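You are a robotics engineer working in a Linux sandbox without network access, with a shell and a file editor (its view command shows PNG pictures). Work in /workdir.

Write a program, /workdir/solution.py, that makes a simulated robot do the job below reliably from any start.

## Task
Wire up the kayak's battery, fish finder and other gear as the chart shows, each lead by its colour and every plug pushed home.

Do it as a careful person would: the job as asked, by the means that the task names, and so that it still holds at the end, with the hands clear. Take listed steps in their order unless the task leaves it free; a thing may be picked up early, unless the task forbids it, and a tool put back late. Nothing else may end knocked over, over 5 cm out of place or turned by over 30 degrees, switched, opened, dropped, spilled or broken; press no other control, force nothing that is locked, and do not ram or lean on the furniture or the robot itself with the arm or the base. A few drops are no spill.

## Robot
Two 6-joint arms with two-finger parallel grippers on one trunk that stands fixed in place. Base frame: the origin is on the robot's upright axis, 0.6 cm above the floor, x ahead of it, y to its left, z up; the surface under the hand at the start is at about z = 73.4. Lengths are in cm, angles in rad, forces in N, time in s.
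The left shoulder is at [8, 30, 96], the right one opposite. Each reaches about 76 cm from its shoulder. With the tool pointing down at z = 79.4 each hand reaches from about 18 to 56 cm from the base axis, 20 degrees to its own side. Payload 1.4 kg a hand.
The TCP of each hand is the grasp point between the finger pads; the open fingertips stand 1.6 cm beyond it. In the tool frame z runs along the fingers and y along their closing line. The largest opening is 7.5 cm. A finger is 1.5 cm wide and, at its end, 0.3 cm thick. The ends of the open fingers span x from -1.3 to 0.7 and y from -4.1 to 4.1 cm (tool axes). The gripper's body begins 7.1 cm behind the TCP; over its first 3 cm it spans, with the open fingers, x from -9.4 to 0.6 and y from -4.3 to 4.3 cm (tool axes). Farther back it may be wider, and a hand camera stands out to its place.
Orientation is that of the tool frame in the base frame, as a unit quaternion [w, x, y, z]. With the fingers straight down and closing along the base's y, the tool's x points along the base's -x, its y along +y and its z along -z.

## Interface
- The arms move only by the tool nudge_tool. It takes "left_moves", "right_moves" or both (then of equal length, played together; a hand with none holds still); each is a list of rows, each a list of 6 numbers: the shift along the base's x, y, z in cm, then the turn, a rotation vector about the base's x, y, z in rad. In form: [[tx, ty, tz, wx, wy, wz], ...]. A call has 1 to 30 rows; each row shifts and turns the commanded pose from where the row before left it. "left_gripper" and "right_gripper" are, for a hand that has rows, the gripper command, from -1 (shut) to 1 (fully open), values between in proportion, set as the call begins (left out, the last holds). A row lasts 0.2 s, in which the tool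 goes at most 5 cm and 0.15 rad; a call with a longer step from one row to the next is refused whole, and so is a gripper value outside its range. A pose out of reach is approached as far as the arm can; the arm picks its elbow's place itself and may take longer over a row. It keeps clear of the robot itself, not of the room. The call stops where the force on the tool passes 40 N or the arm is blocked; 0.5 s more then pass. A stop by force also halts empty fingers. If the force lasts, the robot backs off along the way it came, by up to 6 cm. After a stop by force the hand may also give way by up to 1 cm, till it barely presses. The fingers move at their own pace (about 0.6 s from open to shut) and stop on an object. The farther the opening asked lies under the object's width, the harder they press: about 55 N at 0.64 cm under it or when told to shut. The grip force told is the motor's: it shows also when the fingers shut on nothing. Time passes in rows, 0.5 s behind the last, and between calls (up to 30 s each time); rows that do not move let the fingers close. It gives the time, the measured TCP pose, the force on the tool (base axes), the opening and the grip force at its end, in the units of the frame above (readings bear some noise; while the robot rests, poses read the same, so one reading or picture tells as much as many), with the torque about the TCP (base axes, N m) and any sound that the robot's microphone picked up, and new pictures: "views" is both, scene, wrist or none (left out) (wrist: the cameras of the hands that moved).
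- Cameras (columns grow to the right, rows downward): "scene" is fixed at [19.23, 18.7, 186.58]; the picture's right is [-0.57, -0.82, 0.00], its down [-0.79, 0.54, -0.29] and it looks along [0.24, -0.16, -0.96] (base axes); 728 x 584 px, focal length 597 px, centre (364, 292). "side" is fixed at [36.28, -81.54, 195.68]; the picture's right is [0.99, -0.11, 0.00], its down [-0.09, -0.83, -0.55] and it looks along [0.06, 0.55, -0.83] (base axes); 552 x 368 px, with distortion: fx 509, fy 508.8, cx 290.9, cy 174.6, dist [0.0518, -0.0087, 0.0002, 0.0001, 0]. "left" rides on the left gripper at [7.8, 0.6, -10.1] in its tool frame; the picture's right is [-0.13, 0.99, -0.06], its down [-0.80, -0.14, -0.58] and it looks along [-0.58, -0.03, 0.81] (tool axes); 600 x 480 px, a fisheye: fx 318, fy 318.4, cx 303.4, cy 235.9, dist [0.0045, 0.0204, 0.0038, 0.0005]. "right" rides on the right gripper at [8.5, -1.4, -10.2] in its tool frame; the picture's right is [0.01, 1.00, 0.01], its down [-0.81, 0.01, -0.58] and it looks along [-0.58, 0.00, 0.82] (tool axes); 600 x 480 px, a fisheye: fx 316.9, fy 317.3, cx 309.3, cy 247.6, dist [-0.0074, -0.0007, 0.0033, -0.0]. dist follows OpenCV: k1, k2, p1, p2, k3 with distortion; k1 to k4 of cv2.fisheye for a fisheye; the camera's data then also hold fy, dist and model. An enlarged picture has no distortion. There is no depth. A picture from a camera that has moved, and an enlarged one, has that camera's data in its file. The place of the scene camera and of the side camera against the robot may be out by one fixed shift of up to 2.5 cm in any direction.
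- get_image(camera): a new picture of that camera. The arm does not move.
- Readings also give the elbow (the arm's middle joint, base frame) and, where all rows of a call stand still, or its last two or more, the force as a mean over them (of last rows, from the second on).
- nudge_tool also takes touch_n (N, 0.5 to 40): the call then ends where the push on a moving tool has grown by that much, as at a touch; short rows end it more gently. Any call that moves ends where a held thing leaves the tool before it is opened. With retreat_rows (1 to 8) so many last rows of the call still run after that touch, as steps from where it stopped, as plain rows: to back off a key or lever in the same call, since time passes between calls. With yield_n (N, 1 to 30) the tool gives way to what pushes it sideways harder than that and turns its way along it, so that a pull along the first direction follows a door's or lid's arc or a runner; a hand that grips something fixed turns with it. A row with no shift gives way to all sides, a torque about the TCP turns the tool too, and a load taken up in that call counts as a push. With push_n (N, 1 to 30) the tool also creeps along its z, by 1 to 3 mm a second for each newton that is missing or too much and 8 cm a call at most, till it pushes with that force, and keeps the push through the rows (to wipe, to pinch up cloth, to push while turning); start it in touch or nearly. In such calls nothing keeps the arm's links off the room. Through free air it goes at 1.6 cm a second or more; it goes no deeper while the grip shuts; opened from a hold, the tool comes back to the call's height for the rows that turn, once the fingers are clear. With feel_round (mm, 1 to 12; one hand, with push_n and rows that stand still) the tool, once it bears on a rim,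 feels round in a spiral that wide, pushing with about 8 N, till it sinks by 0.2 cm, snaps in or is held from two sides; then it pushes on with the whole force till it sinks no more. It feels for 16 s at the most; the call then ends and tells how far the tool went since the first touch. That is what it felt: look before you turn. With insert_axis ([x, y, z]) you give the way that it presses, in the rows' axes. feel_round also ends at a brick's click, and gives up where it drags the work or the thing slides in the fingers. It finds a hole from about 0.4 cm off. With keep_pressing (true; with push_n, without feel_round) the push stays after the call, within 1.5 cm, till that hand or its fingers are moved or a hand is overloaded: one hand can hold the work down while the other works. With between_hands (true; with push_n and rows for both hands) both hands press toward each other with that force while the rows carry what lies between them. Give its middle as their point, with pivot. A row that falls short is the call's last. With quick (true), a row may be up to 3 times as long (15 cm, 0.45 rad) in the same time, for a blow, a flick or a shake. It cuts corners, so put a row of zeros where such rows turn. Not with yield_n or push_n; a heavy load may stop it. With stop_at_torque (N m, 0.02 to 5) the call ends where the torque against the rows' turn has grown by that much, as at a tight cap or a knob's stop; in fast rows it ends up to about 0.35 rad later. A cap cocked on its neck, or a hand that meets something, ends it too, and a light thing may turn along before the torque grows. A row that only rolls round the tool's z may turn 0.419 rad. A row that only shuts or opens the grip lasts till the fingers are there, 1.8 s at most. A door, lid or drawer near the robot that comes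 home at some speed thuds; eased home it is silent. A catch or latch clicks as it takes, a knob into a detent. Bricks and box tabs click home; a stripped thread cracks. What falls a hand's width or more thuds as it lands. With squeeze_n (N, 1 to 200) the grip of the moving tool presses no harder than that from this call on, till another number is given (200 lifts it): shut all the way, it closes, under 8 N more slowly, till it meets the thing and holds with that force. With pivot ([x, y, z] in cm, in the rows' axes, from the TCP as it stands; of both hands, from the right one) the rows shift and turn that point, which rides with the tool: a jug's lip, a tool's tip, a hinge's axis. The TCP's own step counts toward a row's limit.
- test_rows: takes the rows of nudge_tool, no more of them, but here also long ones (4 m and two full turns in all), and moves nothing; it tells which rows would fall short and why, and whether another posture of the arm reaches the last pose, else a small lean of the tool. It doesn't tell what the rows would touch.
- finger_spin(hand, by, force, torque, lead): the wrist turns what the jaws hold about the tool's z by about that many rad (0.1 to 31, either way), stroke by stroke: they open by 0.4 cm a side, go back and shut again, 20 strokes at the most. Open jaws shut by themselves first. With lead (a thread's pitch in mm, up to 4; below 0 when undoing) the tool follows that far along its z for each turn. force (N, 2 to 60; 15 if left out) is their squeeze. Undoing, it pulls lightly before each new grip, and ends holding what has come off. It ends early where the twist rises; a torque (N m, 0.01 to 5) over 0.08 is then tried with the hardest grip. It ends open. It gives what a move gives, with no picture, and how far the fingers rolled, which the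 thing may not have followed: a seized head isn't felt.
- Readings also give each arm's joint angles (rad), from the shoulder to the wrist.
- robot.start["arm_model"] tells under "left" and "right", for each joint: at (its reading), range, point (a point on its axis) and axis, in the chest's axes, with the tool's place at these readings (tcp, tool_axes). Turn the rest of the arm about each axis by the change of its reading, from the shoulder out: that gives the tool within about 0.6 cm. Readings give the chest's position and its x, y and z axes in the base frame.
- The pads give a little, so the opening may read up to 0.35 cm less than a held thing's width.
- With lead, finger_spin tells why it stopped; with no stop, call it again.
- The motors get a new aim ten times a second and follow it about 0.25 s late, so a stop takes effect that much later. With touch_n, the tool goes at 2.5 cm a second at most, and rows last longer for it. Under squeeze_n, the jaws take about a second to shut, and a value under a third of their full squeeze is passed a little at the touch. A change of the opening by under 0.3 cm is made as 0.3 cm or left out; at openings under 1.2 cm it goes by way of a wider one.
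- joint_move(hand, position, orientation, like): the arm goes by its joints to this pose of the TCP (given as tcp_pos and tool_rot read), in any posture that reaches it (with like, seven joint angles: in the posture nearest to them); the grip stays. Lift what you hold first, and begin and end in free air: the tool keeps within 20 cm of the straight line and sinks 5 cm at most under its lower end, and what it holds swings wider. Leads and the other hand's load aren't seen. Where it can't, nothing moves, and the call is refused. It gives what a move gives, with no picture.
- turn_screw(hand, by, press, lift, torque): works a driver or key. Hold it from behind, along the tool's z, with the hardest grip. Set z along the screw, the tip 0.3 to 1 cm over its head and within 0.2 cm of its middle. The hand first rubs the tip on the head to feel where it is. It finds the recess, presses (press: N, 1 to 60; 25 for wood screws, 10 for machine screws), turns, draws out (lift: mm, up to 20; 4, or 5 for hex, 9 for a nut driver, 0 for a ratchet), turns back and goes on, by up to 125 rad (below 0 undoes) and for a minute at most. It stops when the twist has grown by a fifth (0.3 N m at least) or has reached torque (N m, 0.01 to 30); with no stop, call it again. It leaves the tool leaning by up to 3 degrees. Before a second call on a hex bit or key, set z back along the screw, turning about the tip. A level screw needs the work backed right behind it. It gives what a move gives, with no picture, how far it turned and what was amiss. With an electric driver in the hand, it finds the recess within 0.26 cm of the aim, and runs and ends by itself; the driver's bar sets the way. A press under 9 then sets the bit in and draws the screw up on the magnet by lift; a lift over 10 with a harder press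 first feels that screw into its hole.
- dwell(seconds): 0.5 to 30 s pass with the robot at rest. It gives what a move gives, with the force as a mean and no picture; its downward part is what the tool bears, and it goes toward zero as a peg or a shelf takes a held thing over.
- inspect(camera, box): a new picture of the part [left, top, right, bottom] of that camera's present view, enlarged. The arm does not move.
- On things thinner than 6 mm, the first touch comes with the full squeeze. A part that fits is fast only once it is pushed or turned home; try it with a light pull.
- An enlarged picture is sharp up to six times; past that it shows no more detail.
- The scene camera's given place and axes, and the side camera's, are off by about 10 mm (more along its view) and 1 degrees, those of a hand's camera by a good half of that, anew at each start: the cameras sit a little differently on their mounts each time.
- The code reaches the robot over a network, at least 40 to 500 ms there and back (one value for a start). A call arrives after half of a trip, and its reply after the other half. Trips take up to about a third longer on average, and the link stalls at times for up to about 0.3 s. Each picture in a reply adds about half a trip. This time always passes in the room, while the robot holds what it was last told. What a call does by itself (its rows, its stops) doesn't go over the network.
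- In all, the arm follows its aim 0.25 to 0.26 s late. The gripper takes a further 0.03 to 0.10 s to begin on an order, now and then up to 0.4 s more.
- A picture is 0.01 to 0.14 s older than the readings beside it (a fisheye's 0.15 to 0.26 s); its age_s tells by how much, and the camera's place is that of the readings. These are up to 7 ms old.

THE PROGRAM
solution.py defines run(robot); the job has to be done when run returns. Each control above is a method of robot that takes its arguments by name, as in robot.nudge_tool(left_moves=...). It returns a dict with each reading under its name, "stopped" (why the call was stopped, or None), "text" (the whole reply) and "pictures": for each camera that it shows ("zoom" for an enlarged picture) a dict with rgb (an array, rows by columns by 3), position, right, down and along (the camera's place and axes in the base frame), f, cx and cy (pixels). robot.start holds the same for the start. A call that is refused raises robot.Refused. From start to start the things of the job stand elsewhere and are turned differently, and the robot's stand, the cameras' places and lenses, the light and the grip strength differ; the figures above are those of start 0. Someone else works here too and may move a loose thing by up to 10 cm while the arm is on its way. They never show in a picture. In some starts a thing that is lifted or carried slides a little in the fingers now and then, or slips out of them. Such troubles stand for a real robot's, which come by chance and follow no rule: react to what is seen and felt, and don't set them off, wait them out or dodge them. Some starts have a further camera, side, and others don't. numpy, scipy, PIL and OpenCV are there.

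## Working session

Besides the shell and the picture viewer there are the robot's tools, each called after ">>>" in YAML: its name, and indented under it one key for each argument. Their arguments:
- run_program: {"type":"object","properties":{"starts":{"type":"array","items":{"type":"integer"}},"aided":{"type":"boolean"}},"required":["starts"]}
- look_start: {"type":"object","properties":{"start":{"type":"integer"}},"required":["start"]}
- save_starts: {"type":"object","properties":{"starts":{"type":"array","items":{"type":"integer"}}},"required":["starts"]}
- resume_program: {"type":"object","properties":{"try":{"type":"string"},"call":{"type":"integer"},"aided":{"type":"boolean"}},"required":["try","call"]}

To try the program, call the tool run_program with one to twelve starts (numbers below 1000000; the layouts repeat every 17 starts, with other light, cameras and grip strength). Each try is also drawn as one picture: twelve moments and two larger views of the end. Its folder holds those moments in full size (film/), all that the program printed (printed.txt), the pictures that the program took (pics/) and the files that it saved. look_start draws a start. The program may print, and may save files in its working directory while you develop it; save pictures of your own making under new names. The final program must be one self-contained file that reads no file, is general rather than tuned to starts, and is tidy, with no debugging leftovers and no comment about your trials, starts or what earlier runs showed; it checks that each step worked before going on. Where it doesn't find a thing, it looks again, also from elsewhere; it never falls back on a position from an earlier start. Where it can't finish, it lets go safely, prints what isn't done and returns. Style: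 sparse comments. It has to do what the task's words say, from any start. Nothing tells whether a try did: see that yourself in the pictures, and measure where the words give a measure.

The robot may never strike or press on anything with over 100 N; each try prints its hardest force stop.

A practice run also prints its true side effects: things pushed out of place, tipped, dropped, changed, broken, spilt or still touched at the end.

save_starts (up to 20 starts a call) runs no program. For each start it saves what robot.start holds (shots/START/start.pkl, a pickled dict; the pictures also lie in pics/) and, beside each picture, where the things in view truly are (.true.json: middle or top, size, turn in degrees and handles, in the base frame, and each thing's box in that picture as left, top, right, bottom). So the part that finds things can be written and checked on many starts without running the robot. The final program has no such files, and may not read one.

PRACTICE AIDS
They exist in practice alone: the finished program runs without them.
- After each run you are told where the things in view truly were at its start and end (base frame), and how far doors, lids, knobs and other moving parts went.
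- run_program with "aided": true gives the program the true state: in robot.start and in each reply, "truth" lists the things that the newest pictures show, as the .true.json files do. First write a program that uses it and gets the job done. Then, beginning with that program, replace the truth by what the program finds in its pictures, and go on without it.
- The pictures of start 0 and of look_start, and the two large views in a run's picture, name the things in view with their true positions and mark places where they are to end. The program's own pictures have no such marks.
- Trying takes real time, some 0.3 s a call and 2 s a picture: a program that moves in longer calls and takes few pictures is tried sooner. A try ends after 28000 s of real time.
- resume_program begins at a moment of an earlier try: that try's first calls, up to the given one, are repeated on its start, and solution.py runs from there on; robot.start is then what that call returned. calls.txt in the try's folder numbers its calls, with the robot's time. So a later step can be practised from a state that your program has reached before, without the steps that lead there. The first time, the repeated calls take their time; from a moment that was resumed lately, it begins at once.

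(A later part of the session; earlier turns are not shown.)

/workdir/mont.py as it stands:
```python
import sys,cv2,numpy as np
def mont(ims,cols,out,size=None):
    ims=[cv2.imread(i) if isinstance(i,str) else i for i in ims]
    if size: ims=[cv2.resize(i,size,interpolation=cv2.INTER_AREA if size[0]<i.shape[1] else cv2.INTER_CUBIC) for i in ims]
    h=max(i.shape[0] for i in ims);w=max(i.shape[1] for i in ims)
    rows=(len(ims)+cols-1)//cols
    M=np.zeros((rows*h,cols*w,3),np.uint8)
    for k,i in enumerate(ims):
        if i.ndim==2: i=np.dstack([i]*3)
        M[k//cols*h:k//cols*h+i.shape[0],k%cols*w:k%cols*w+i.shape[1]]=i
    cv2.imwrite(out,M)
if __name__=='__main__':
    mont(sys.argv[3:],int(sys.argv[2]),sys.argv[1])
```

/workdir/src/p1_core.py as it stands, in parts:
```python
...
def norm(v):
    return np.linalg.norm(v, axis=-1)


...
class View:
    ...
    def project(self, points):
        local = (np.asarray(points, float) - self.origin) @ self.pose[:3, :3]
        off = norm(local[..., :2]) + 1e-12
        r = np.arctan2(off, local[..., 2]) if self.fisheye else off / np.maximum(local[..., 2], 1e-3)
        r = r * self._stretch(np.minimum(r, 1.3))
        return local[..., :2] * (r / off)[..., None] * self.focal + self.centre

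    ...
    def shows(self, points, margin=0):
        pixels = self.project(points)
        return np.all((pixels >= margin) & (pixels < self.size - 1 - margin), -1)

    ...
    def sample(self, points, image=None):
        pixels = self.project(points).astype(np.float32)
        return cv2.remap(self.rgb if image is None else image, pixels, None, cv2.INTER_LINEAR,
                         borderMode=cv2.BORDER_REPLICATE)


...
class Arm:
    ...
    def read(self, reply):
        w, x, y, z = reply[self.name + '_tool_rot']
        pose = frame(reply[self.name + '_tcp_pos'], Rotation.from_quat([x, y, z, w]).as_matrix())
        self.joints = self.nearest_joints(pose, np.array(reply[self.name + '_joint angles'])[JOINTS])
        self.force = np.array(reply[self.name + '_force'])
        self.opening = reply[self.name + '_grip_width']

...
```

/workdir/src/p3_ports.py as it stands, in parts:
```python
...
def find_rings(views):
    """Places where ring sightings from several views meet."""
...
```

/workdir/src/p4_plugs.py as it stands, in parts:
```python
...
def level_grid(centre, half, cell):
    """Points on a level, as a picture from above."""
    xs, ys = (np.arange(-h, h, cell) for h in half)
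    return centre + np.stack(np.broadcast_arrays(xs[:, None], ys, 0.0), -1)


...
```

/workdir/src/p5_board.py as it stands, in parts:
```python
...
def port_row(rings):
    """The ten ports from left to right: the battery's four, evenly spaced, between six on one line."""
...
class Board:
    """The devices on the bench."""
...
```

View /workdir/tmp/a.jpg

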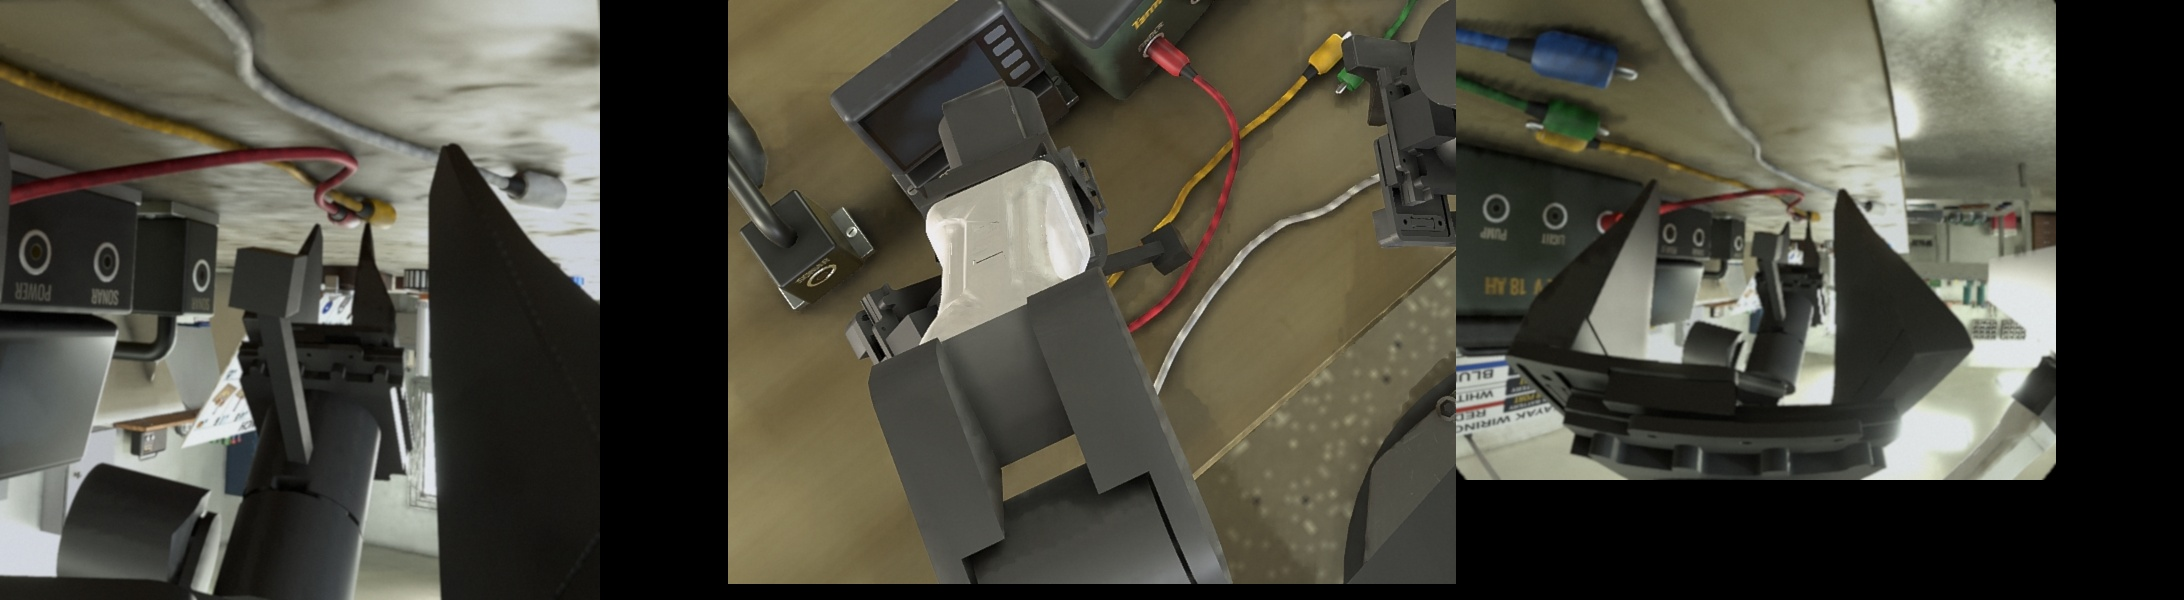

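```bash
cd /workdir; cat lib.py; cat tmp/det.py | head -40; ls runs; ls shots | head -50
```

```text
import glob as _g
for _f in sorted(_g.glob('/workdir/src/p[0-9]*.py'))+['/workdir/src/dev_base.py']: exec(compile(open(_f).read(),_f,'exec'))
sys.path.insert(0,'/workdir')
from mont import mont
exec(open('lib.py').read())
good=[];bad=[];tiles=[]
for f in sorted(glob.glob('runs/00[89]_*/D.pkl')):
    D=pickle.load(open(f,'rb'));P=np.array(sorted(find_rings(D['V']),key=lambda p:-p[1]))
    k=norm(P[3]-P[6])/3/4.71;z=np.median(P[:,2])-3.25*k
    T=[(t['name'].split()[0],np.array(t['centre'])) for t in D['start']['truth'] if 'plug' in t['name']]
    grid=level_grid(np.array([42,0,z]),(24,64),.125)
    free=grid[...,0]<np.interp(grid[...,1],P[::-1,1],P[::-1,0])+np.clip(np.maximum(grid[...,1]-P[0,1],P[9,1]-grid[...,1])-4,0,9)
    hit=[[] for t in T];t0=time.time()
    for v in D['V'][2:4]+D['V'][14:16]+D['W']:
        for c in COL:
            for p in spot_plugs(v,c,grid,free,k):
                d=[norm((p.centre-t[1])[:2])+9*(t[0]!=c) for t in T]
                if min(d)<3.5: hit[np.argmin(d)].append(p)
                else:
                    bad.append((f[9:16],c,round(p.score,2)));x,y=v.project(p.centre)
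                    im=cv2.resize(cv2.getRectSubPix(v.rgb[...,::-1].copy(),(60,60),(x,y)),(150,150));cv2.putText(im,'%s %.2f'%(c,p.score),(2,14),0,.5,(255,0,255));tiles.append(im)
    print(f[9:16],'%.1f'%(time.time()-t0),' '.join('%s%d:%.2f/%d'%(t[0][0],len(h),max([p.score for p in h],default=0),max([angle_between(p.axis,q.axis) for p in h for q in h],default=0)) for t,h in zip(T,hit)))
print(len(bad));mont(tiles[:72],12,'tmp/a.jpg')
002_start0
003_start1000
003_start17
003_start18
003_start22
003_start32
003_start54321
004_start0
005_start0
005_start12
005_start3
006_start0
007_start16
008_start34
008_start35
008_start36
008_start37
008_start38
008_start39
008_start40
008_start41
008_start42
009_start43
009_start44
009_start45
009_start46
009_start47
009_start48
009_start49
009_start50
010_start47
011_start47
012_start47
013_start47
014_start34
014_start35
014_start39
015_start47
016_start47
017_start47
0
1
10
11
12
13
14
15
16
2
3
4
5
6
7
8
9
```

```bash
cd /workdir && cat > tmp/lay.py <<'E'
exec(open('lib.py').read())
tiles=[]
for f in sorted(glob.glob('runs/00[89]_*/D.pkl')):
    D=pickle.load(open(f,'rb'));row=port_row(find_rings(D['V']));b=Board(row)
    z=np.median(row[:,2])-3.6*b.scale
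    grid=level_grid(np.array([42,0,z]),(28,62),.125)[::-1,::-1].copy()
    vs=D['V'][2:4]+D['W']
    vs=[D['V'][2],D['V'][3],D['V'][14],D['V'][15]]
    near=np.argmin([norm(grid-v.origin)+999*~v.shows(grid)+200*(v.project(grid)[...,1]>330) for v in vs],0)
    im=sum(v.sample(grid)*(near==k)[...,None] for k,v in enumerate(vs)).astype(np.uint8)[...,::-1].copy()
    def px(p): return (int((62-p[1])*8),int((70-p[0])*8))
    for p in row: cv2.circle(im,px(p),5,(255,0,255),-1)
    for x in (20,30,40,50): cv2.putText(im,str(x),(0,px((x,0))[1]),0,.5,(0,255,255))
    for y in range(-50,51,10): cv2.putText(im,str(y),(px((0,y))[0]-8,440),0,.5,(0,255,255))
    n=int(f.split('start')[1].split('/')[0]);cv2.putText(im,'L%d'%(n%17),(5,30),0,1,(0,255,255),2)
    tiles.append(im)
mont(tiles[:6],2,'tmp/l0.jpg');mont(tiles[6:12],2,'tmp/l1.jpg');mont(tiles[12:],2,'tmp/l2.jpg')
E
python3 tmp/lay.py
```

```text
(no output)
```

View /workdir/tmp/l0.jpg

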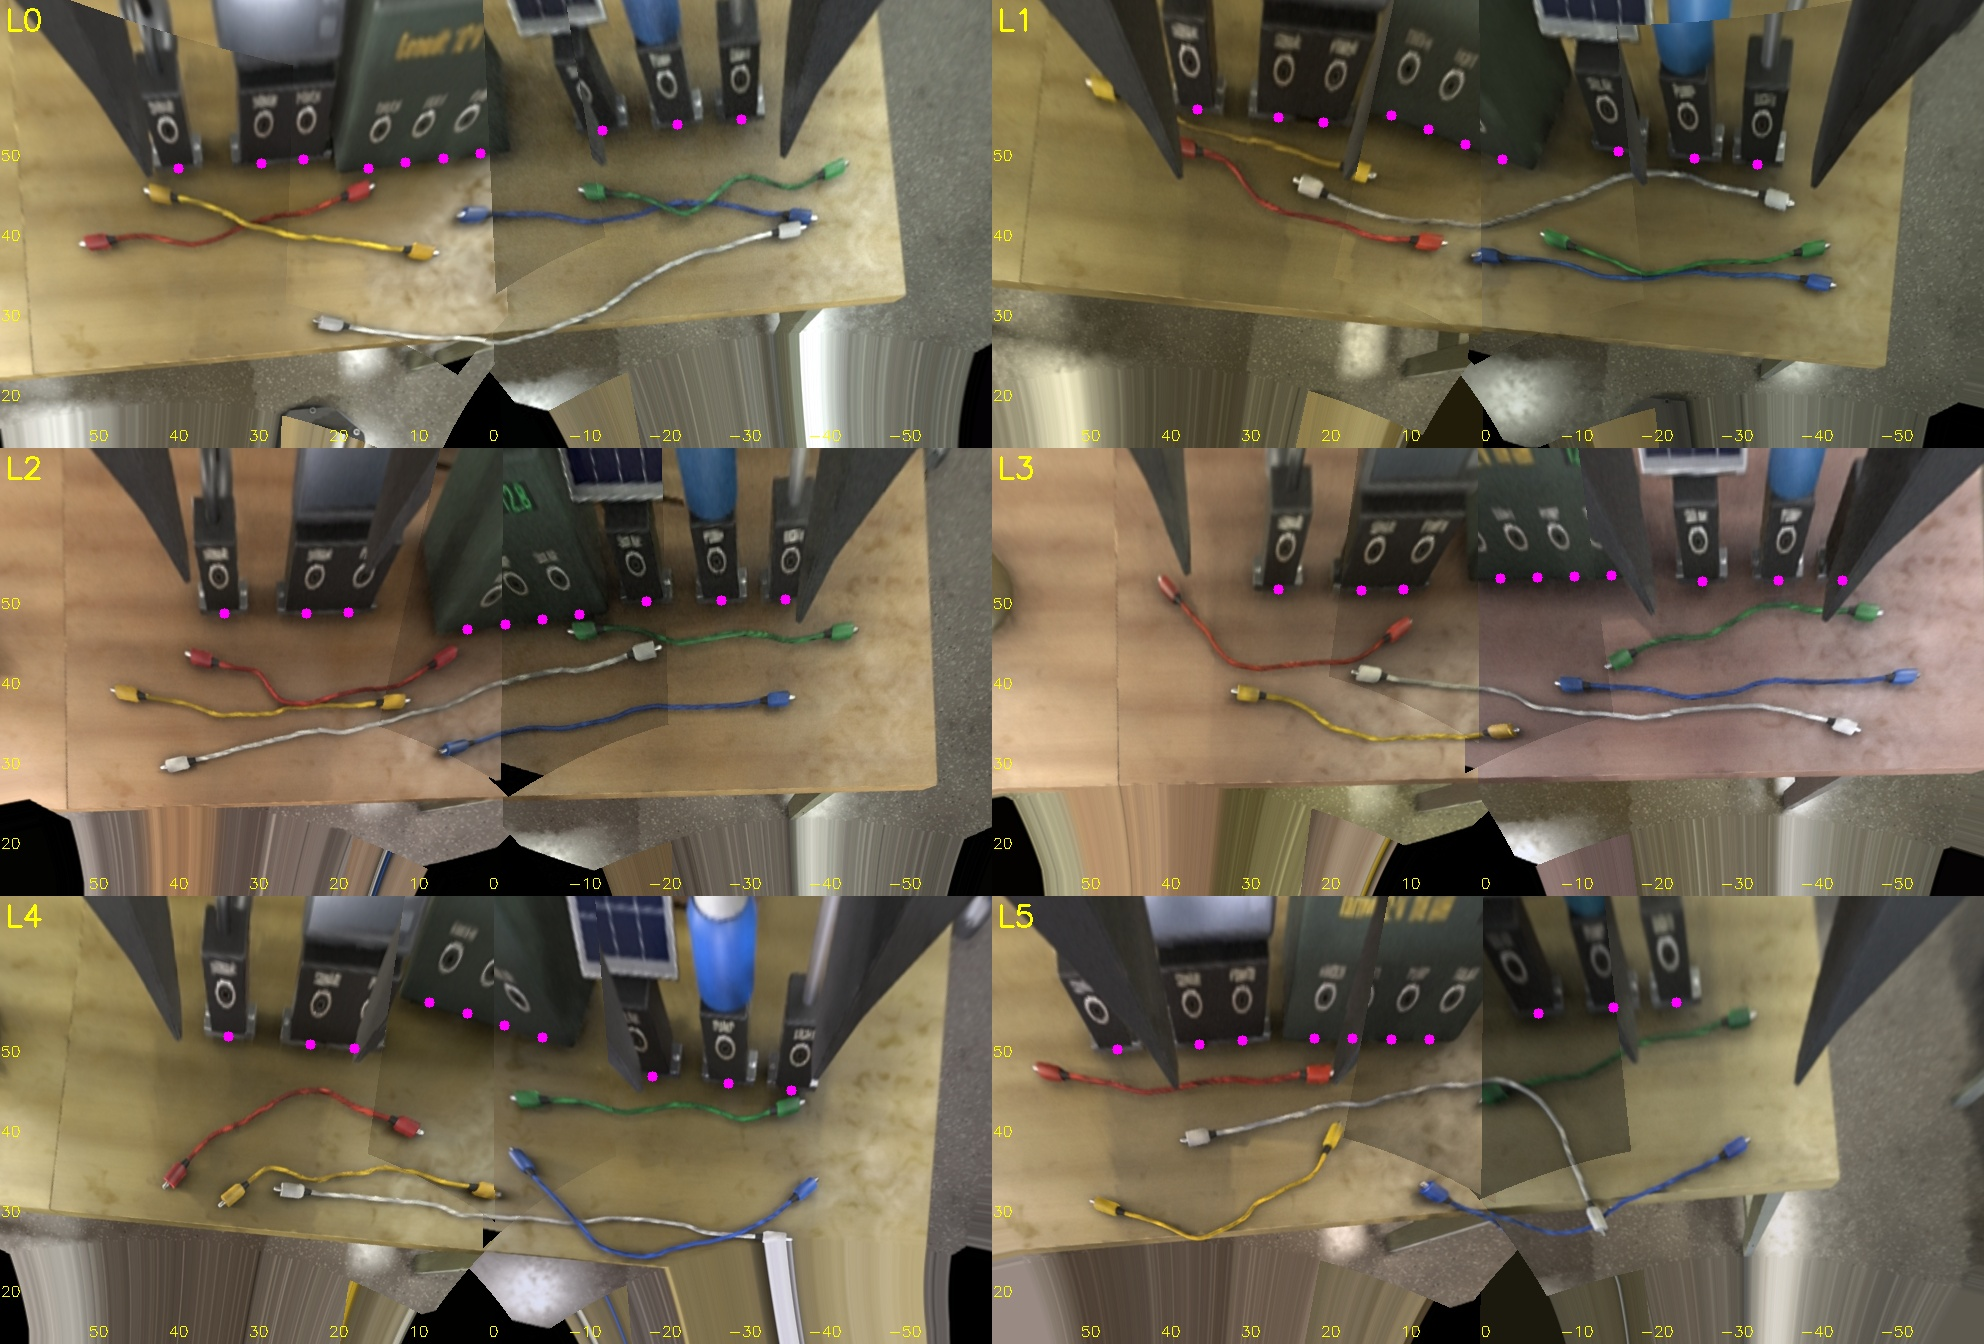

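View /workdir/tmp/l1.jpg

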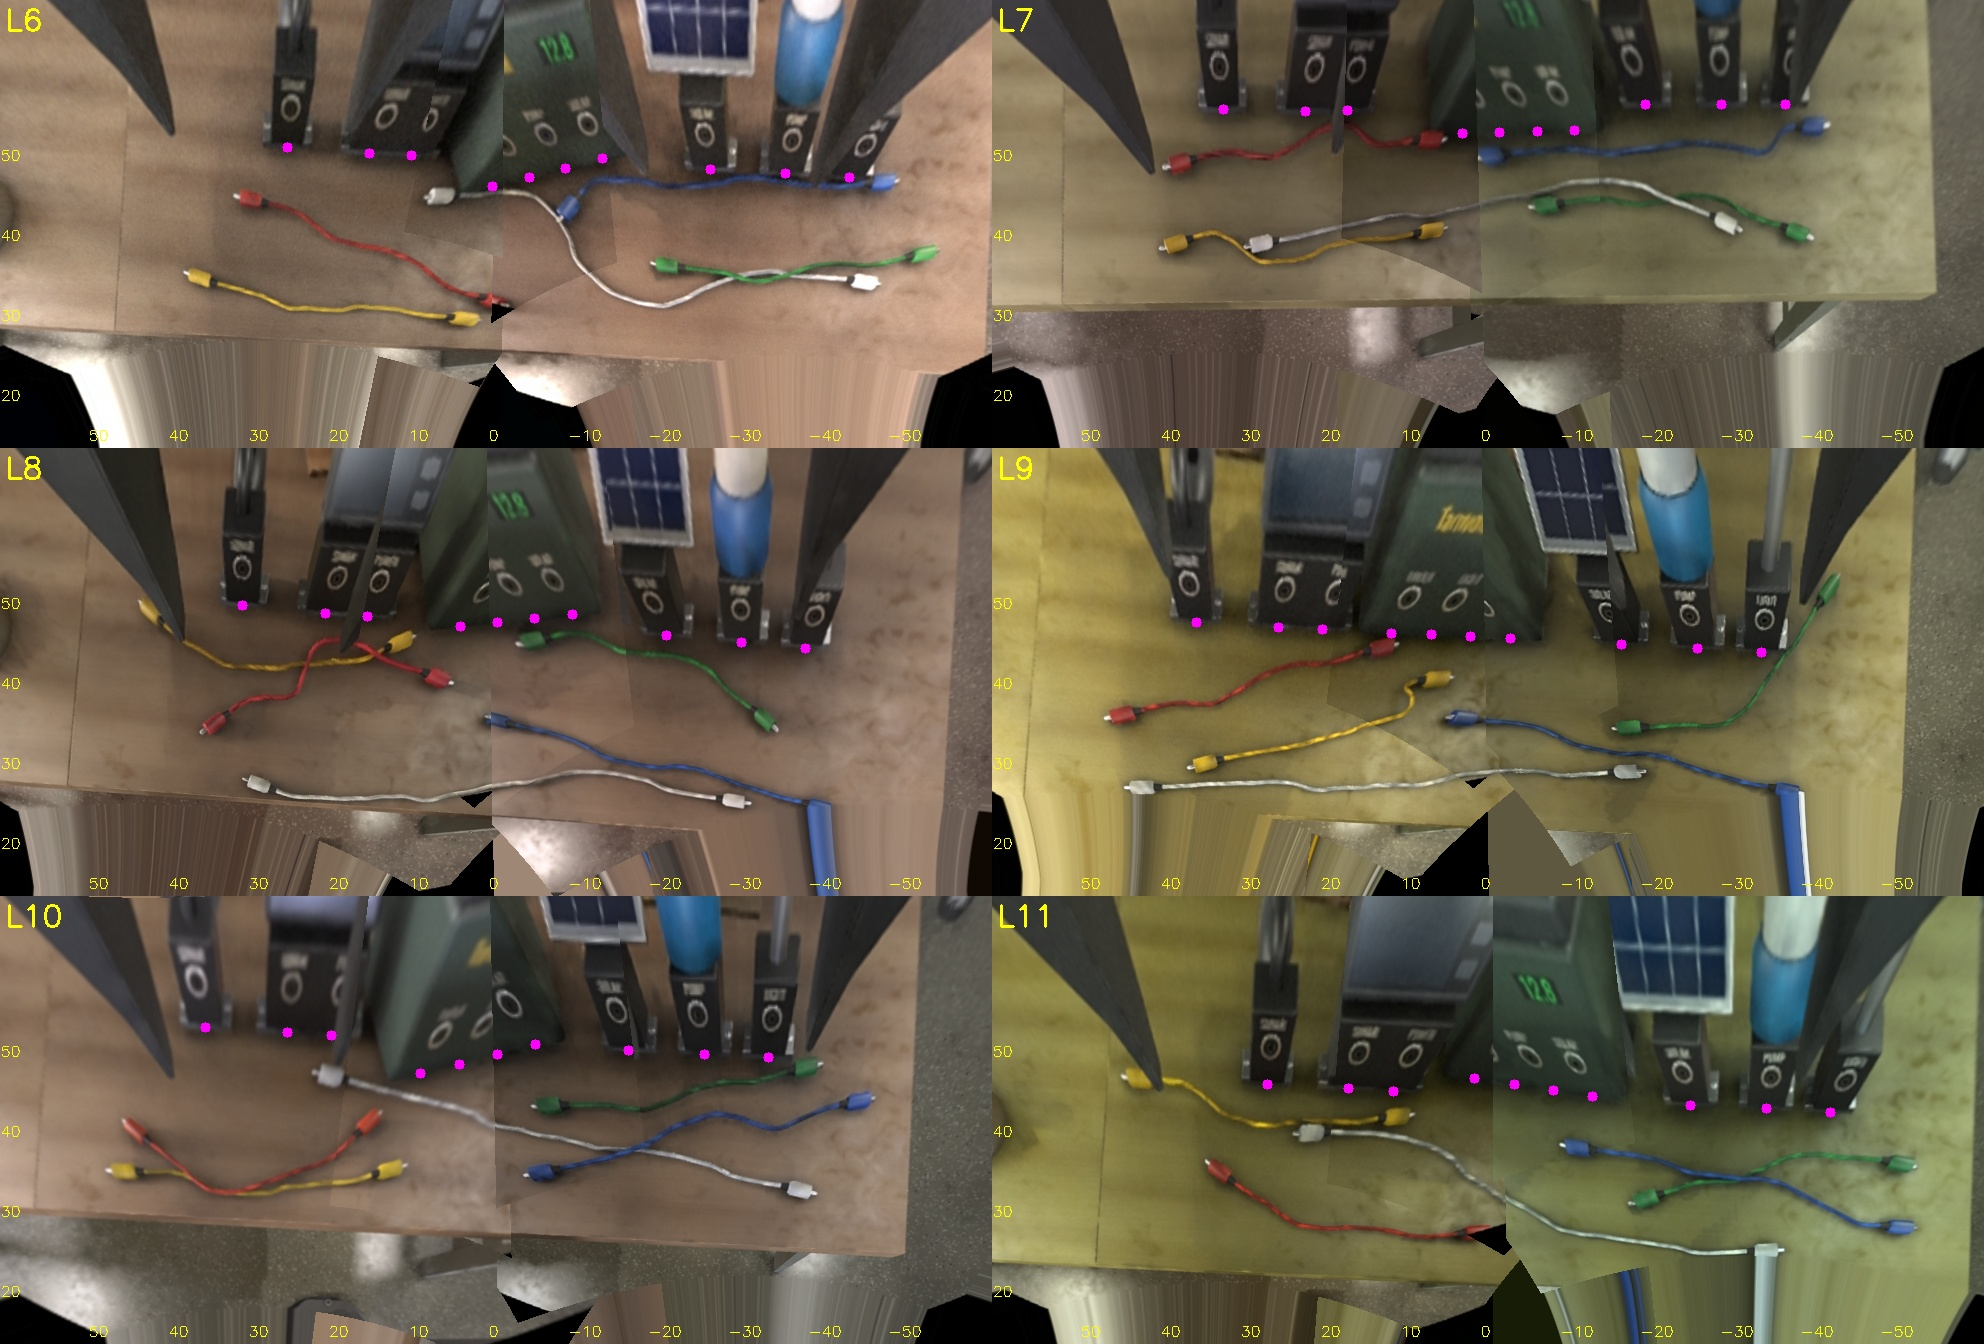

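View /workdir/tmp/l2.jpg

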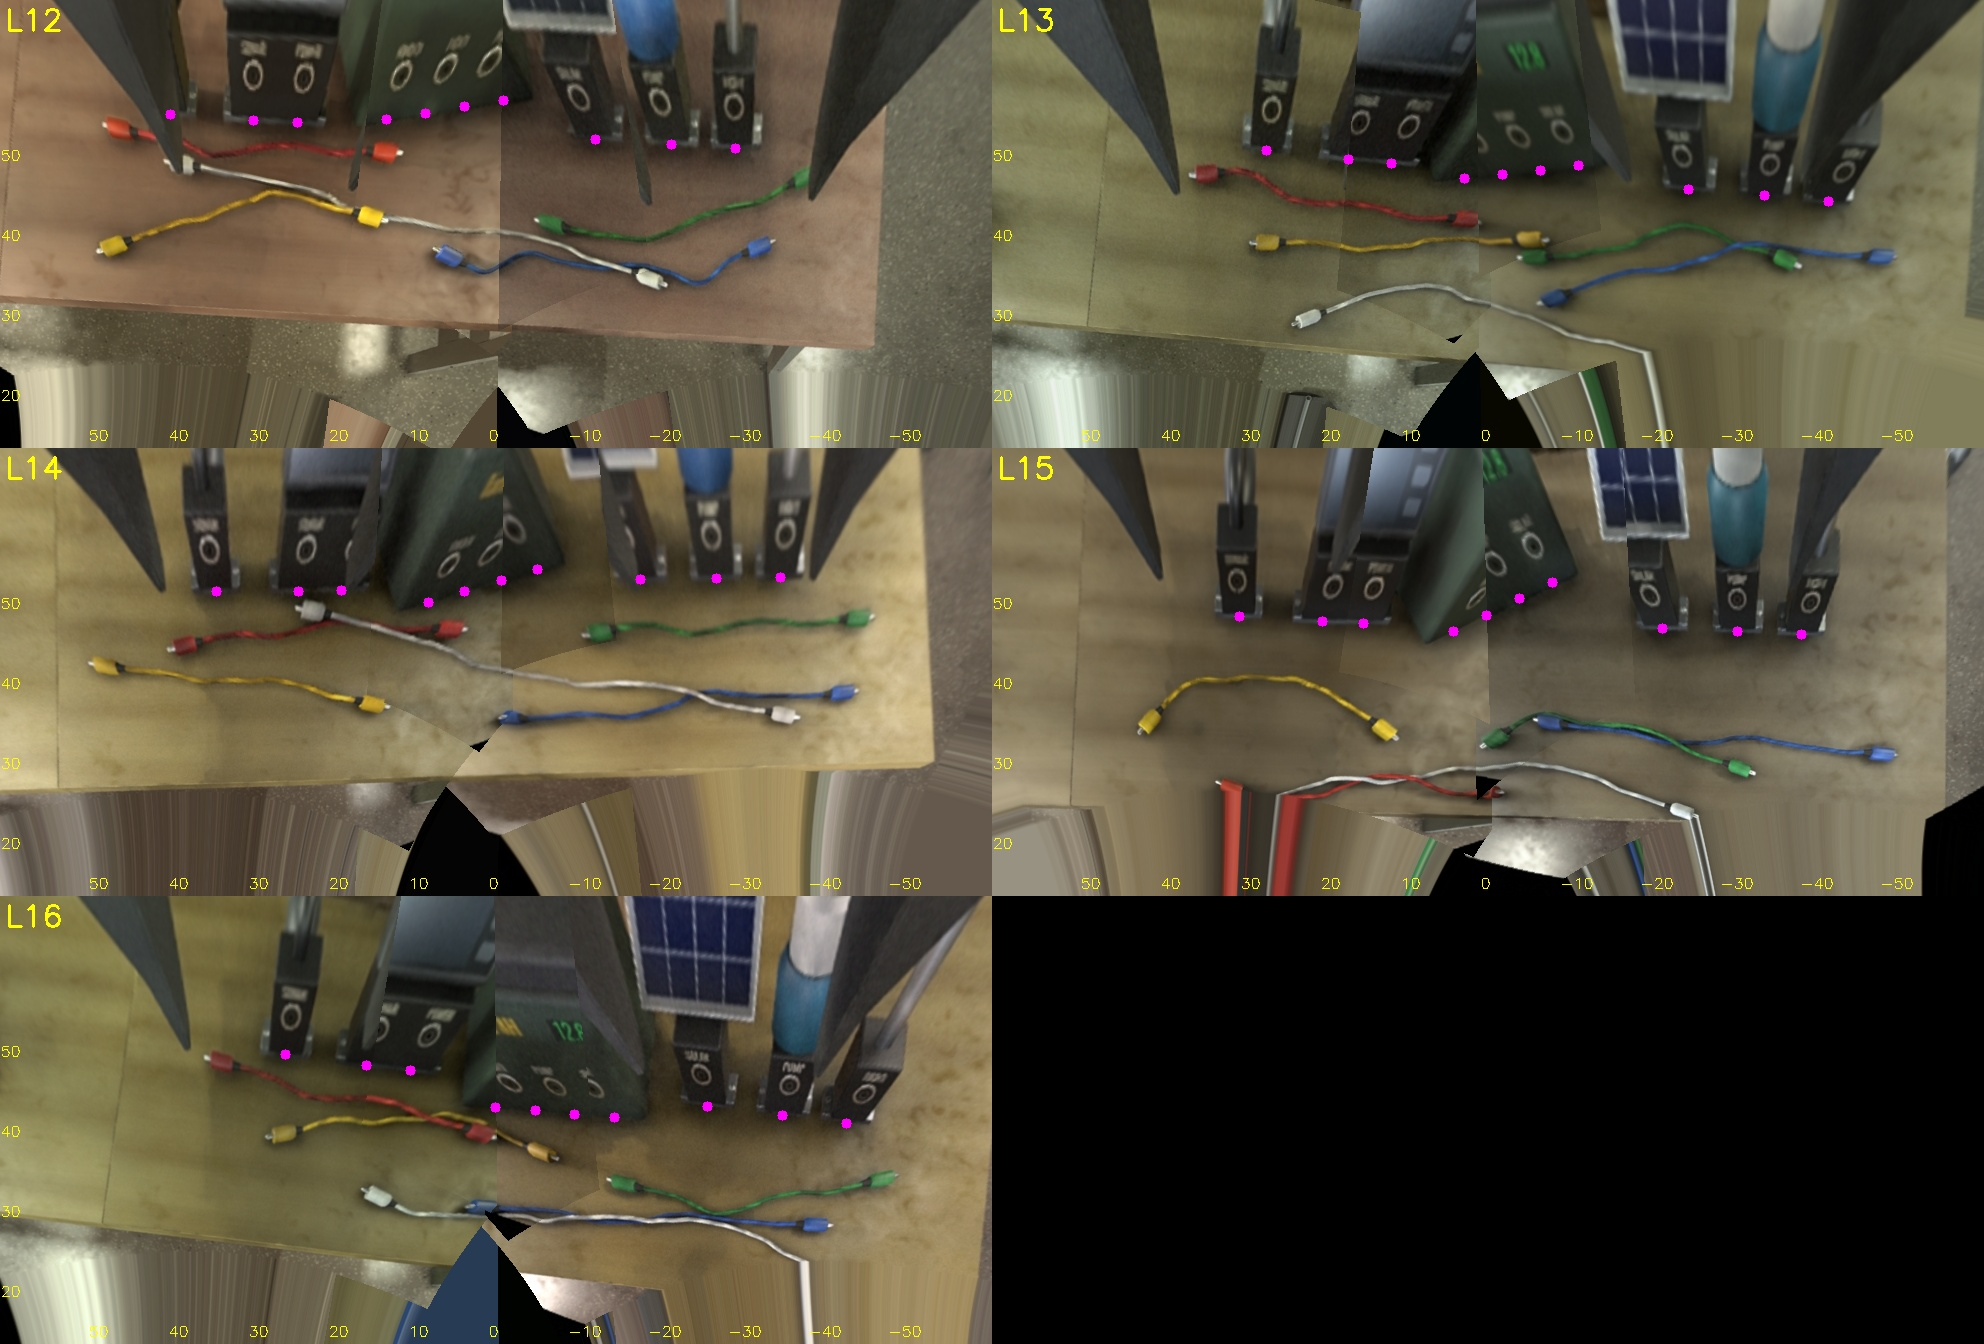

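```bash
cd /workdir && grep -v "^  # .* hardest press of base, trunk or arm so far: 36 N \[" runs/016_start47/printed.txt | sed 's/hardest press of base, trunk or arm so far: 36 N//g' | sed -n '/^\[155\] loose/,$p' | cut -c1-420 | head -90
```

```text
[155] loose_plugs  ( ) yellow  -> (y[39.17 27.53 74.65] y97 r1 s0.78 y[40.2  -5.44 74.63] y-83 r-3 s0.74 y[39.11 23.84 74.65] y-98 r0 s0.54)
[155] examine  y[40.2  -5.44 74.63] y-83 r-3 s0.74 L -> ( y[40.53 -5.6  74.5 ] y-89 r1 s0.87 )
[158] take  G(l -0.5 l46 r0 0)  y[40.53 -5.6  74.5 ] y-89 r1 s0.87 -> y[-0.34  0.    1.49] y180 r46 s0.00
[167] gauge  L y[-0.34  0.    1.49] y180 r46 s0.00 fish finder SONAR 0.80 -> (y[-0.28  0.01  1.36] y-180 r37 s0.72 ([50.05 17.64 77.99] 0.88 0.88))
[170] gauge  L y[-0.34  0.    1.49] y180 r46 s0.00 fish finder SONAR 0.25 -> (y[-0.25  0.    1.4 ] y-180 r39 s0.70 ([50.04 17.57 77.98] 0.89 0.36))
   push [-0.07 -0.11  0.19] 0N:-0.13,0.05,-0.10  1N:0.27,0.09,0.23  6N:0.64,0.18,0.29  11N:0.93,0.19,0.38  13N:1.12,0.20,0.43  14N:1.52,0.24,0.48 heard: snap  4N:1.02,0.07,0.03  1N:1.01,0.00,0.06  [172] push_home  L y[-0.25  0.    1.4 ] y-180 r39 s0.70 fish finder SONAR [46.73 17.86 78.92] -> True
[183] loose_plugs  ( ) yellow  -> (y[35.89 42.88 74.64] y81 r-4 s0.75 y[48.27 17.29 74.64] y169 r-4 s0.51 y[35.31 39.19 74.65] y-99 r0 s0.48)
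[183] examine  y[35.89 42.88 74.64] y81 r-4 s0.75 L -> ( y[35.89 43.02 74.62] y83 r-2 s0.89 )
[185] take  G(l -0.5 l46 r0 0)  y[35.89 43.02 74.62] y83 r-2 s0.89 -> y[-0.21 -0.    1.53] y180 r46 s0.00
[196] gauge  L y[-0.21 -0.    1.53] y180 r46 s0.00 transducer SONAR 0.80 -> (y[-0.16  0.03  1.36] y180 r47 s0.67 ([51.2  27.64 77.99] 0.90 1.00))
[199] gauge  L y[-0.21 -0.    1.53] y180 r46 s0.00 transducer SONAR 0.25 -> (y[-0.22 -0.01  1.42] y-179 r46 s0.60 ([51.22 27.87 77.99] 0.89 0.25))
   push [-0.44 -0.03 -0.11] 2N:0.08,-0.01,0.04  2N:0.21,-0.04,0.12  4N:0.47,-0.07,0.30  9N:0.74,-0.08,0.40  11N:1.09,-0.13,0.47  13N:1.35,-0.13,0.53 heard: snap  7N:1.01,-0.06,0.02  3N:1.00,-0.03,0.08  [201] push_home  L y[-0.22 -0.01  1.42] y-179 r46 s0.60 transducer SONAR [47.81 28.18 78.82] -> True
[212] loose_plugs  ( ) red  -> (r[39.8  28.52 74.64] y85 r-2 s0.71)
[212] examine  r[39.8  28.52 74.64] y85 r-2 s0.71 L -> ( r[39.91 28.81 74.53] y91 r-1 s0.85 )
[214] take  G(l -0.5 l46 r0 0)  r[39.91 28.81 74.53] y91 r-1 s0.85 !! the fingers do not get down beside a plug
TROUBLE the fingers do not get down beside a plug
[224] loose_plugs  ( ) white  -> (w[34.48  9.71 74.64] y79 r1 s0.82 w[ 53.81 -15.59  74.61] y-43 r-2 s0.59 w[59.   38.1  74.71] y-167 r3 s0.57 w[38.33 24.75 74.65] y96 r1 s0.52 w[53.28 21.92 74.63] y-105 r-0 s0.51)
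[224] examine  w[34.48  9.71 74.64] y79 r1 s0.82 R -> ( w[34.59  9.82 74.59] y77 r1 s0.88 )
[227] take  G(r -0.5 l46 r0 0)  w[34.59  9.82 74.59] y77 r1 s0.88 -> w[-0.28  0.    1.61] y-180 r46 s0.00
[236] gauge  R w[-0.28  0.    1.61] y-180 r46 s0.00 battery LIGHT 0.80 -> (w[-0.16  0.14  1.42] y178 r45 s0.70 ([49.17 -1.23 77.9 ] 0.91 1.00))
[239] gauge  R w[-0.28  0.    1.61] y-180 r46 s0.00 battery LIGHT 0.25 -> (w[-0.44  0.09  1.35] y-178 r34 s0.73 ([49.17 -1.21 77.95] 0.89 0.39))
   push [-1.35 -0.13  0.22] 17N:-1.47,-0.29,0.15  18N:-0.97,-0.14,0.27  27N:-0.59,-0.30,0.36  29N:0.77,-0.19,1.07  0N:-1.46,-0.13,0.34  stopped in row 3 (right hand): the force on the tool passed its limit at 42 N (the readings are from after the stop); the commanded pose is now the measured one 13N:-1.38,-0.17,0.20  [241] push_home  R w[-0.44  0.09  1.35] y-178 r34 s0.73 battery LIGHT [45.81 -1.52 78.82] -> False
[249] gauge  R w[-0.44  0.09  1.35] y-178 r34 s0.73 battery LIGHT 0.25 -> (w[-0.24  0.11  1.62] y-178 r44 s0.64 ([49.17 -1.27 77.81] 0.89 0.35))
   push [-0.31 -1.29 -1.34] 0N:-0.13,-0.59,-0.78  2N:0.01,-0.54,-0.52  1N:-0.08,-0.31,-0.49  -1N:-0.10,-0.32,-0.53  [251] push_home  R w[-0.24  0.11  1.62] y-178 r44 s0.64 battery LIGHT [45.64 -1.6  78.82] -> False
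[257] gauge  R w[-0.24  0.11  1.62] y-178 r44 s0.64 battery LIGHT 0.25 -> (w[-0.16  0.12  1.32] y-178 r43 s0.60 ([49.16 -1.03 77.94] 0.89 0.24))
   push [-0.39 -0.04  0.02] 2N:-0.14,-0.07,-0.09  4N:0.01,-0.22,0.02  11N:0.37,-0.36,0.11  14N:0.60,-0.42,0.16  18N:0.93,-0.51,0.22  25N:1.10,-0.57,0.26 heard: snap  10N:0.60,-0.22,-0.09  5N:0.57,-0.20,-0.01  [259] push_home  R w[-0.16  0.12  1.32] y-178 r43 s0.60 battery LIGHT [45.9  -1.35 79.04] -> True
[271] loose_plugs  ( ) white  -> (w[59.43 38.   74.71] y-166 r5 s0.56 w[38.34 25.3  74.66] y-90 r-0 s0.52 w[46.59  0.7  74.66] y-179 r-2 s0.51 w[53.74 21.95 74.64] y-104 r1 s0.49)
TROUBLE no white plug can be taken
[272] loose_plugs  ( ) blue  -> (b[ 37.53 -48.79  74.67] y-96 r0 s0.70 b[33.62 -8.66 74.65] y102 r1 s0.62)
[272] examine  b[ 37.53 -48.79  74.67] y-96 r0 s0.70 R -> ( b[ 37.94 -49.11  74.49] y-97 r2 s0.87 )
[274] take  G(r -0.5 l46 r0 0)  b[ 37.94 -49.11  74.49] y-97 r2 s0.87 !! a plug has moved
TROUBLE a plug has moved
  # 277 the right forearm leant on something, up to 27 N |  | stopped in row 3 (right hand): the arm was blocked; the commanded pose is now the measured one [(array([0.5, 0.5, 1.3]), 2.52), (array([-0.9, -0.3,  0.1]), 2.46)]
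[277] loose_plugs  ( ) blue  -> (b[33.54 -7.9  74.63] y-86 r-1 s0.55)
[277] examine  b[33.54 -7.9  74.63] y-86 r-1 s0.55 L !! the blue plug is not where it was seen
TROUBLE the blue plug is not where it was seen
[282] loose_plugs  ( ) green  -> (g[ 37.32 -37.04  74.66] y-132 r-1 s0.69 g[37.63 -6.45 74.65] y89 r0 s0.68 g[ 38.36 -33.74  74.65] y94 r-2 s0.51)
[282] examine  g[37.63 -6.45 74.65] y89 r0 s0.68 R -> ( g[37.62 -6.38 74.44] y91 r-1 s0.79 )
[285] take  G(r -0.5 l46 r0 0)  g[37.62 -6.38 74.44] y91 r-1 s0.79 -> g[-0.22 -0.    1.64] y180 r46 s0.00
[297] gauge  R g[-0.22 -0.    1.64] y180 r46 s0.00 battery SOLAR 0.80 -> (g[-0.44  0.13  1.41] y-179 r38 s0.73 ([ 49.66 -10.63  77.91] 0.91 0.83))
[300] gauge  R g[-0.22 -0.    1.64] y180 r46 s0.00 battery SOLAR 0.25 -> (g[-0.4   0.15  1.39] y-179 r38 s0.71 ([ 49.65 -10.35  77.99] 0.89 0.25))
   push [-0.51  0.    0.03] 6N:-0.46,-0.07,-0.07  7N:-0.24,-0.08,0.07  16N:0.31,-0.14,0.43  24N:0.46,-0.25,0.51  26N:0.58,-0.32,0.60  30N:1.01,-0.59,0.77  18N:0.34,-0.35,0.39  6N:0.30,-0.39,0.48  [302] push_home  R g[-0.4   0.15  1.39] y-179 r38 s0.71 battery SOLAR [ 46.23 -10.69  78.83] -> False
[312] gauge  R g[-0.4   0.15  1.39] y-179 r38 s0.71 battery SOLAR 0.25 -> (g[-0.38  0.18  1.37] y180 r38 s0.71 None)
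   push [-0.58  0.2   0.03] 1N:-0.13,0.13,-0.05  5N:0.35,-0.03,0.20  19N:0.61,-0.24,0.41  26N:0.76,-0.35,0.52  25N:1.05,-0.59,0.77  13N:0.51,-0.34,0.44  5N:0.51,-0.35,0.51  [314] push_home  R g[-0.38  0.18  1.37] y180 r38 s0.71 battery SOLAR [ 46.25 -10.71  78.83] -> False
[323] gauge  R g[-0.38  0.18  1.37] y180 r38 s0.71 battery SOLAR 0.25 -> (g[-0.34  0.18  1.33] y180 r38 s0.71 ([ 49.66 -10.54  77.93] 0.89 0.21))
   push [-0.53  0.18 -0.13] 2N:0.02,0.02,0.04  2N:0.63,0.03,0.43  13N:0.81,-0.04,0.51  10N:0.48,-0.01,0.36  4N:0.43,0.02,0.42  [325] push_home  R g[-0.34  0.18  1.33] y180 r38 s0.71 battery SOLAR [ 46.32 -10.89  79.01] -> False
[332] gauge  R g[-0.34  0.18  1.33] y180 r38 s0.71 battery SOLAR 0.25 -> (g[-0.34  0.18  1.31] y180 r38 s0.72 None)
   push [-0.5   0.12  0.03] 5N:-0.28,-0.06,-0.06  9N:0.30,0.04,0.30  20N:0.52,-0.12,0.45  30N:0.67,-0.27,0.58  28N:1.47,-0.69,1.08  16N:0.88,-0.52,0.83  6N:0.77,-0.60,0.90  [334] push_home  R g[-0.34  0.18  1.31] y180 r38 s0.72 battery SOLAR [ 46.34 -10.89  78.5 ] -> False
[343] gauge  R g[-0.34  0.18  1.31] y180 r38 s0.72 battery SOLAR 0.25 -> (g[-0.32  0.18  1.28] y180 r38 s0.73 None)
   push [-0.67  0.09 -0.09] 3N:0.24,-0.04,0.01  3N:1.09,0.08,0.59  10N:0.79,-0.04,0.54  3N:0.77,-0.02,0.60  [345] push_home  R g[-0.32  0.18  1.28] y180 r38 s0.73 battery SOLAR [ 46.39 -11.14  78.74] -> False
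[351] gauge  R g[-0.32  0.18  1.28] y180 r38 s0.73 battery SOLAR 0.25 -> (g[-0.39  0.17  1.39] y180 r38 s0.71 None)
   push [-0.42 -0.07  0.03] 2N:-0.07,0.10,0.03  4N:1.18,0.01,0.78  9N:0.97,-0.08,0.62  5N:0.95,-0.07,0.70  [353] push_home  R g[-0.39  0.17  1.39] y180 r38 s0.71 battery SOLAR [ 46.23 -10.63  78.78] -> False
TROUBLE the green plug does not go into battery SOLAR
[363] loose_plugs  ( ) green  -> (g[42.92 -4.92 74.65] y63 r2 s0.64 g[ 37.15 -36.41  74.65] y-110 r-1 s0.64)
[363] examine  g[42.92 -4.92 74.65] y63 r2 s0.64 R -> ( g[42.93 -5.27 74.39] y58 r2 s0.81 )
[366] take  G(r -0.5 l46 r0 0)  g[42.93 -5.27 74.39] y58 r2 s0.81 -> g[-0.54  0.    1.38] y180 r46 s0.00
BATTERY MOVED [array([49.41,  2.71, 78.07]), array([49.87, -2.24, 77.94]), array([50.28, -7.02, 77.94]), array([ 50.74, -11.72,  77.93])]
TROUBLE the battery has moved
DONE 4 cpu 46.016206015
                                                                                                                                                                                                                                                                                                                                                                                                                                    
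```

```bash
cd /workdir && cat src/dev_survey.py; cat runs/008_start34/solution.py | sed -n '/def follow/,/def look/p' | head -80
```

```text
import pickle
np.set_printoptions(precision=2,suppress=True,linewidth=200)
SURVEY=[((31,30,93,0,15),)*2,((31,34,90,40,35),)*2,((32,44,88,-35,40),)*2,((33,22,85,0,45),)*2,
 ((33,45,97,10,10),(32,2,86,-10,42)),((35,40,99,-50,50),(33,5,97,-35,20)),((33,25,100,0,40),)*2,((33,5,97,-35,20),(35,40,99,-50,50)),((32,2,86,-10,42),(33,45,97,10,10))]
def run(robot):
    rig=Rig(robot);V=[View(robot.start['pictures'][a.name],a) for a in rig.arms]
    def both(S,joint=False,**kw):
        P={}
        for a,(x,y,z,yaw,l) in zip(rig.arms,S):
            T=tool_pose([x,y*a.side,z],yaw*a.side,l)
            P[a]=joint_path(a,a.joints,a.joints_for(T)) if joint else straight_path(a,a.joints,T)
            P[a]+=P[a][-1:]*2
        r=rig.follow(P,**kw)
        if r['stopped']: print(S,r['text'])
        return r
    for S in SURVEY:
        r=both(S,views='wrist'); V+=[View(r['pictures'][a.name],a) for a in rig.arms]
    print(calibrate(rig.arms,V))
    Z=[];W=[]
    both([(30,28,92,0,0)]*2)
    for a in rig.arms:
        W.append(rig.look(a))
    both([(16,58,97,70,10)]*2,joint=True)
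    S=[rig.zoom(None,np.array([41,y,74.]),23) for y in (38,0,-38)]
    r=robot.get_image(camera='scene')
    pickle.dump(dict(start=robot.start,arms=rig.arms,V=V,W=W,S=S,scene=r),open('D.pkl','wb'))
    print(' '*3000)
    def follow(self, paths, opening=None, **options):
        """Plays {arm: joint path}. Gives the last reply; its 'stopped' tells if a path was cut short."""
        aims = {}
        for arm, path in paths.items():
            aims[arm] = [arm.command]
            for joints in path:
                last = aims[arm][-1]
                step = step_between(last, arm.chain(joints)[0])
                parts = int(max(norm(step[:3]) / 4.5, norm(step[3:]) / 0.145)) + 1
                aims[arm] += [stepped(last, step * (k + 1) / parts) for k in range(parts)]
            if opening is not None:
                options[arm.name + '_gripper'] = float(np.clip(opening / 3.75 - 1, -1, 1))
        length = max(len(poses) for poses in aims.values())
        for poses in aims.values():
            poses += poses[-1:] * (length - len(poses))
        for first in range(0, length - 1, 30):
            part = {arm: poses[first:first + 31] for arm, poses in aims.items()}
            lag = {arm: step_between(arm.chain(arm.joints)[0], arm.command) for arm in part}
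            rows = {arm.name + '_moves': [step_between(a, b).tolist() for a, b in zip(poses, poses[1:])]
                    for arm, poses in part.items()}
            reply = dict(self.robot.nudge_tool(**rows, **options))
            for arm in self.arms:
                arm.read(reply)
            if 'short' in reply['text'] and not reply['stopped']:
                reply['stopped'] = 'fell short'
            for arm, poses in part.items():
                arm.command = poses[-1]
                if reply['stopped']:
                    arm.command = stepped(arm.chain(arm.joints)[0], lag[arm] * (norm(lag[arm][:3]) < 1))
            if reply['stopped']:
                break
        return reply

    def line(self, arm, goal, pace=3.0, **options):
        path = straight_path(arm, arm.joints, goal, pace)
        if path is None:
            raise Trouble('a pose is out of reach')
        return self.follow({arm: path}, **options)

    def settle(self, arm, goal, within=0.08, tries=5):
        """Works the joints through their friction until the tool rests at the goal."""
        target = arm.joints_for(goal, arm.joints, margin=0)
        if target is None:
            raise Trouble('a pose is out of reach')
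        extra = np.zeros(6)
        for _ in range(tries):
            miss = step_between(arm.pose, goal)
            if norm(miss[:3]) < within and norm(miss[3:]) < 0.012:
                break
            lack = target - arm.joints
            self.follow({arm: [target + JOINT_PLAY * np.tanh(lack / 0.0026) + extra] * 2 + [target]})
            rest = target - arm.joints
            extra = np.where(rest * lack > 0, extra + 0.7 * rest, 0).clip(-0.01, 0.01)

    def grip(self, arm, opening, **options):
        held = arm.nearest_joints(arm.command, arm.joints)
        return self.follow({arm: [held] * 3}, opening, **options)

    def look(self, arm):
```

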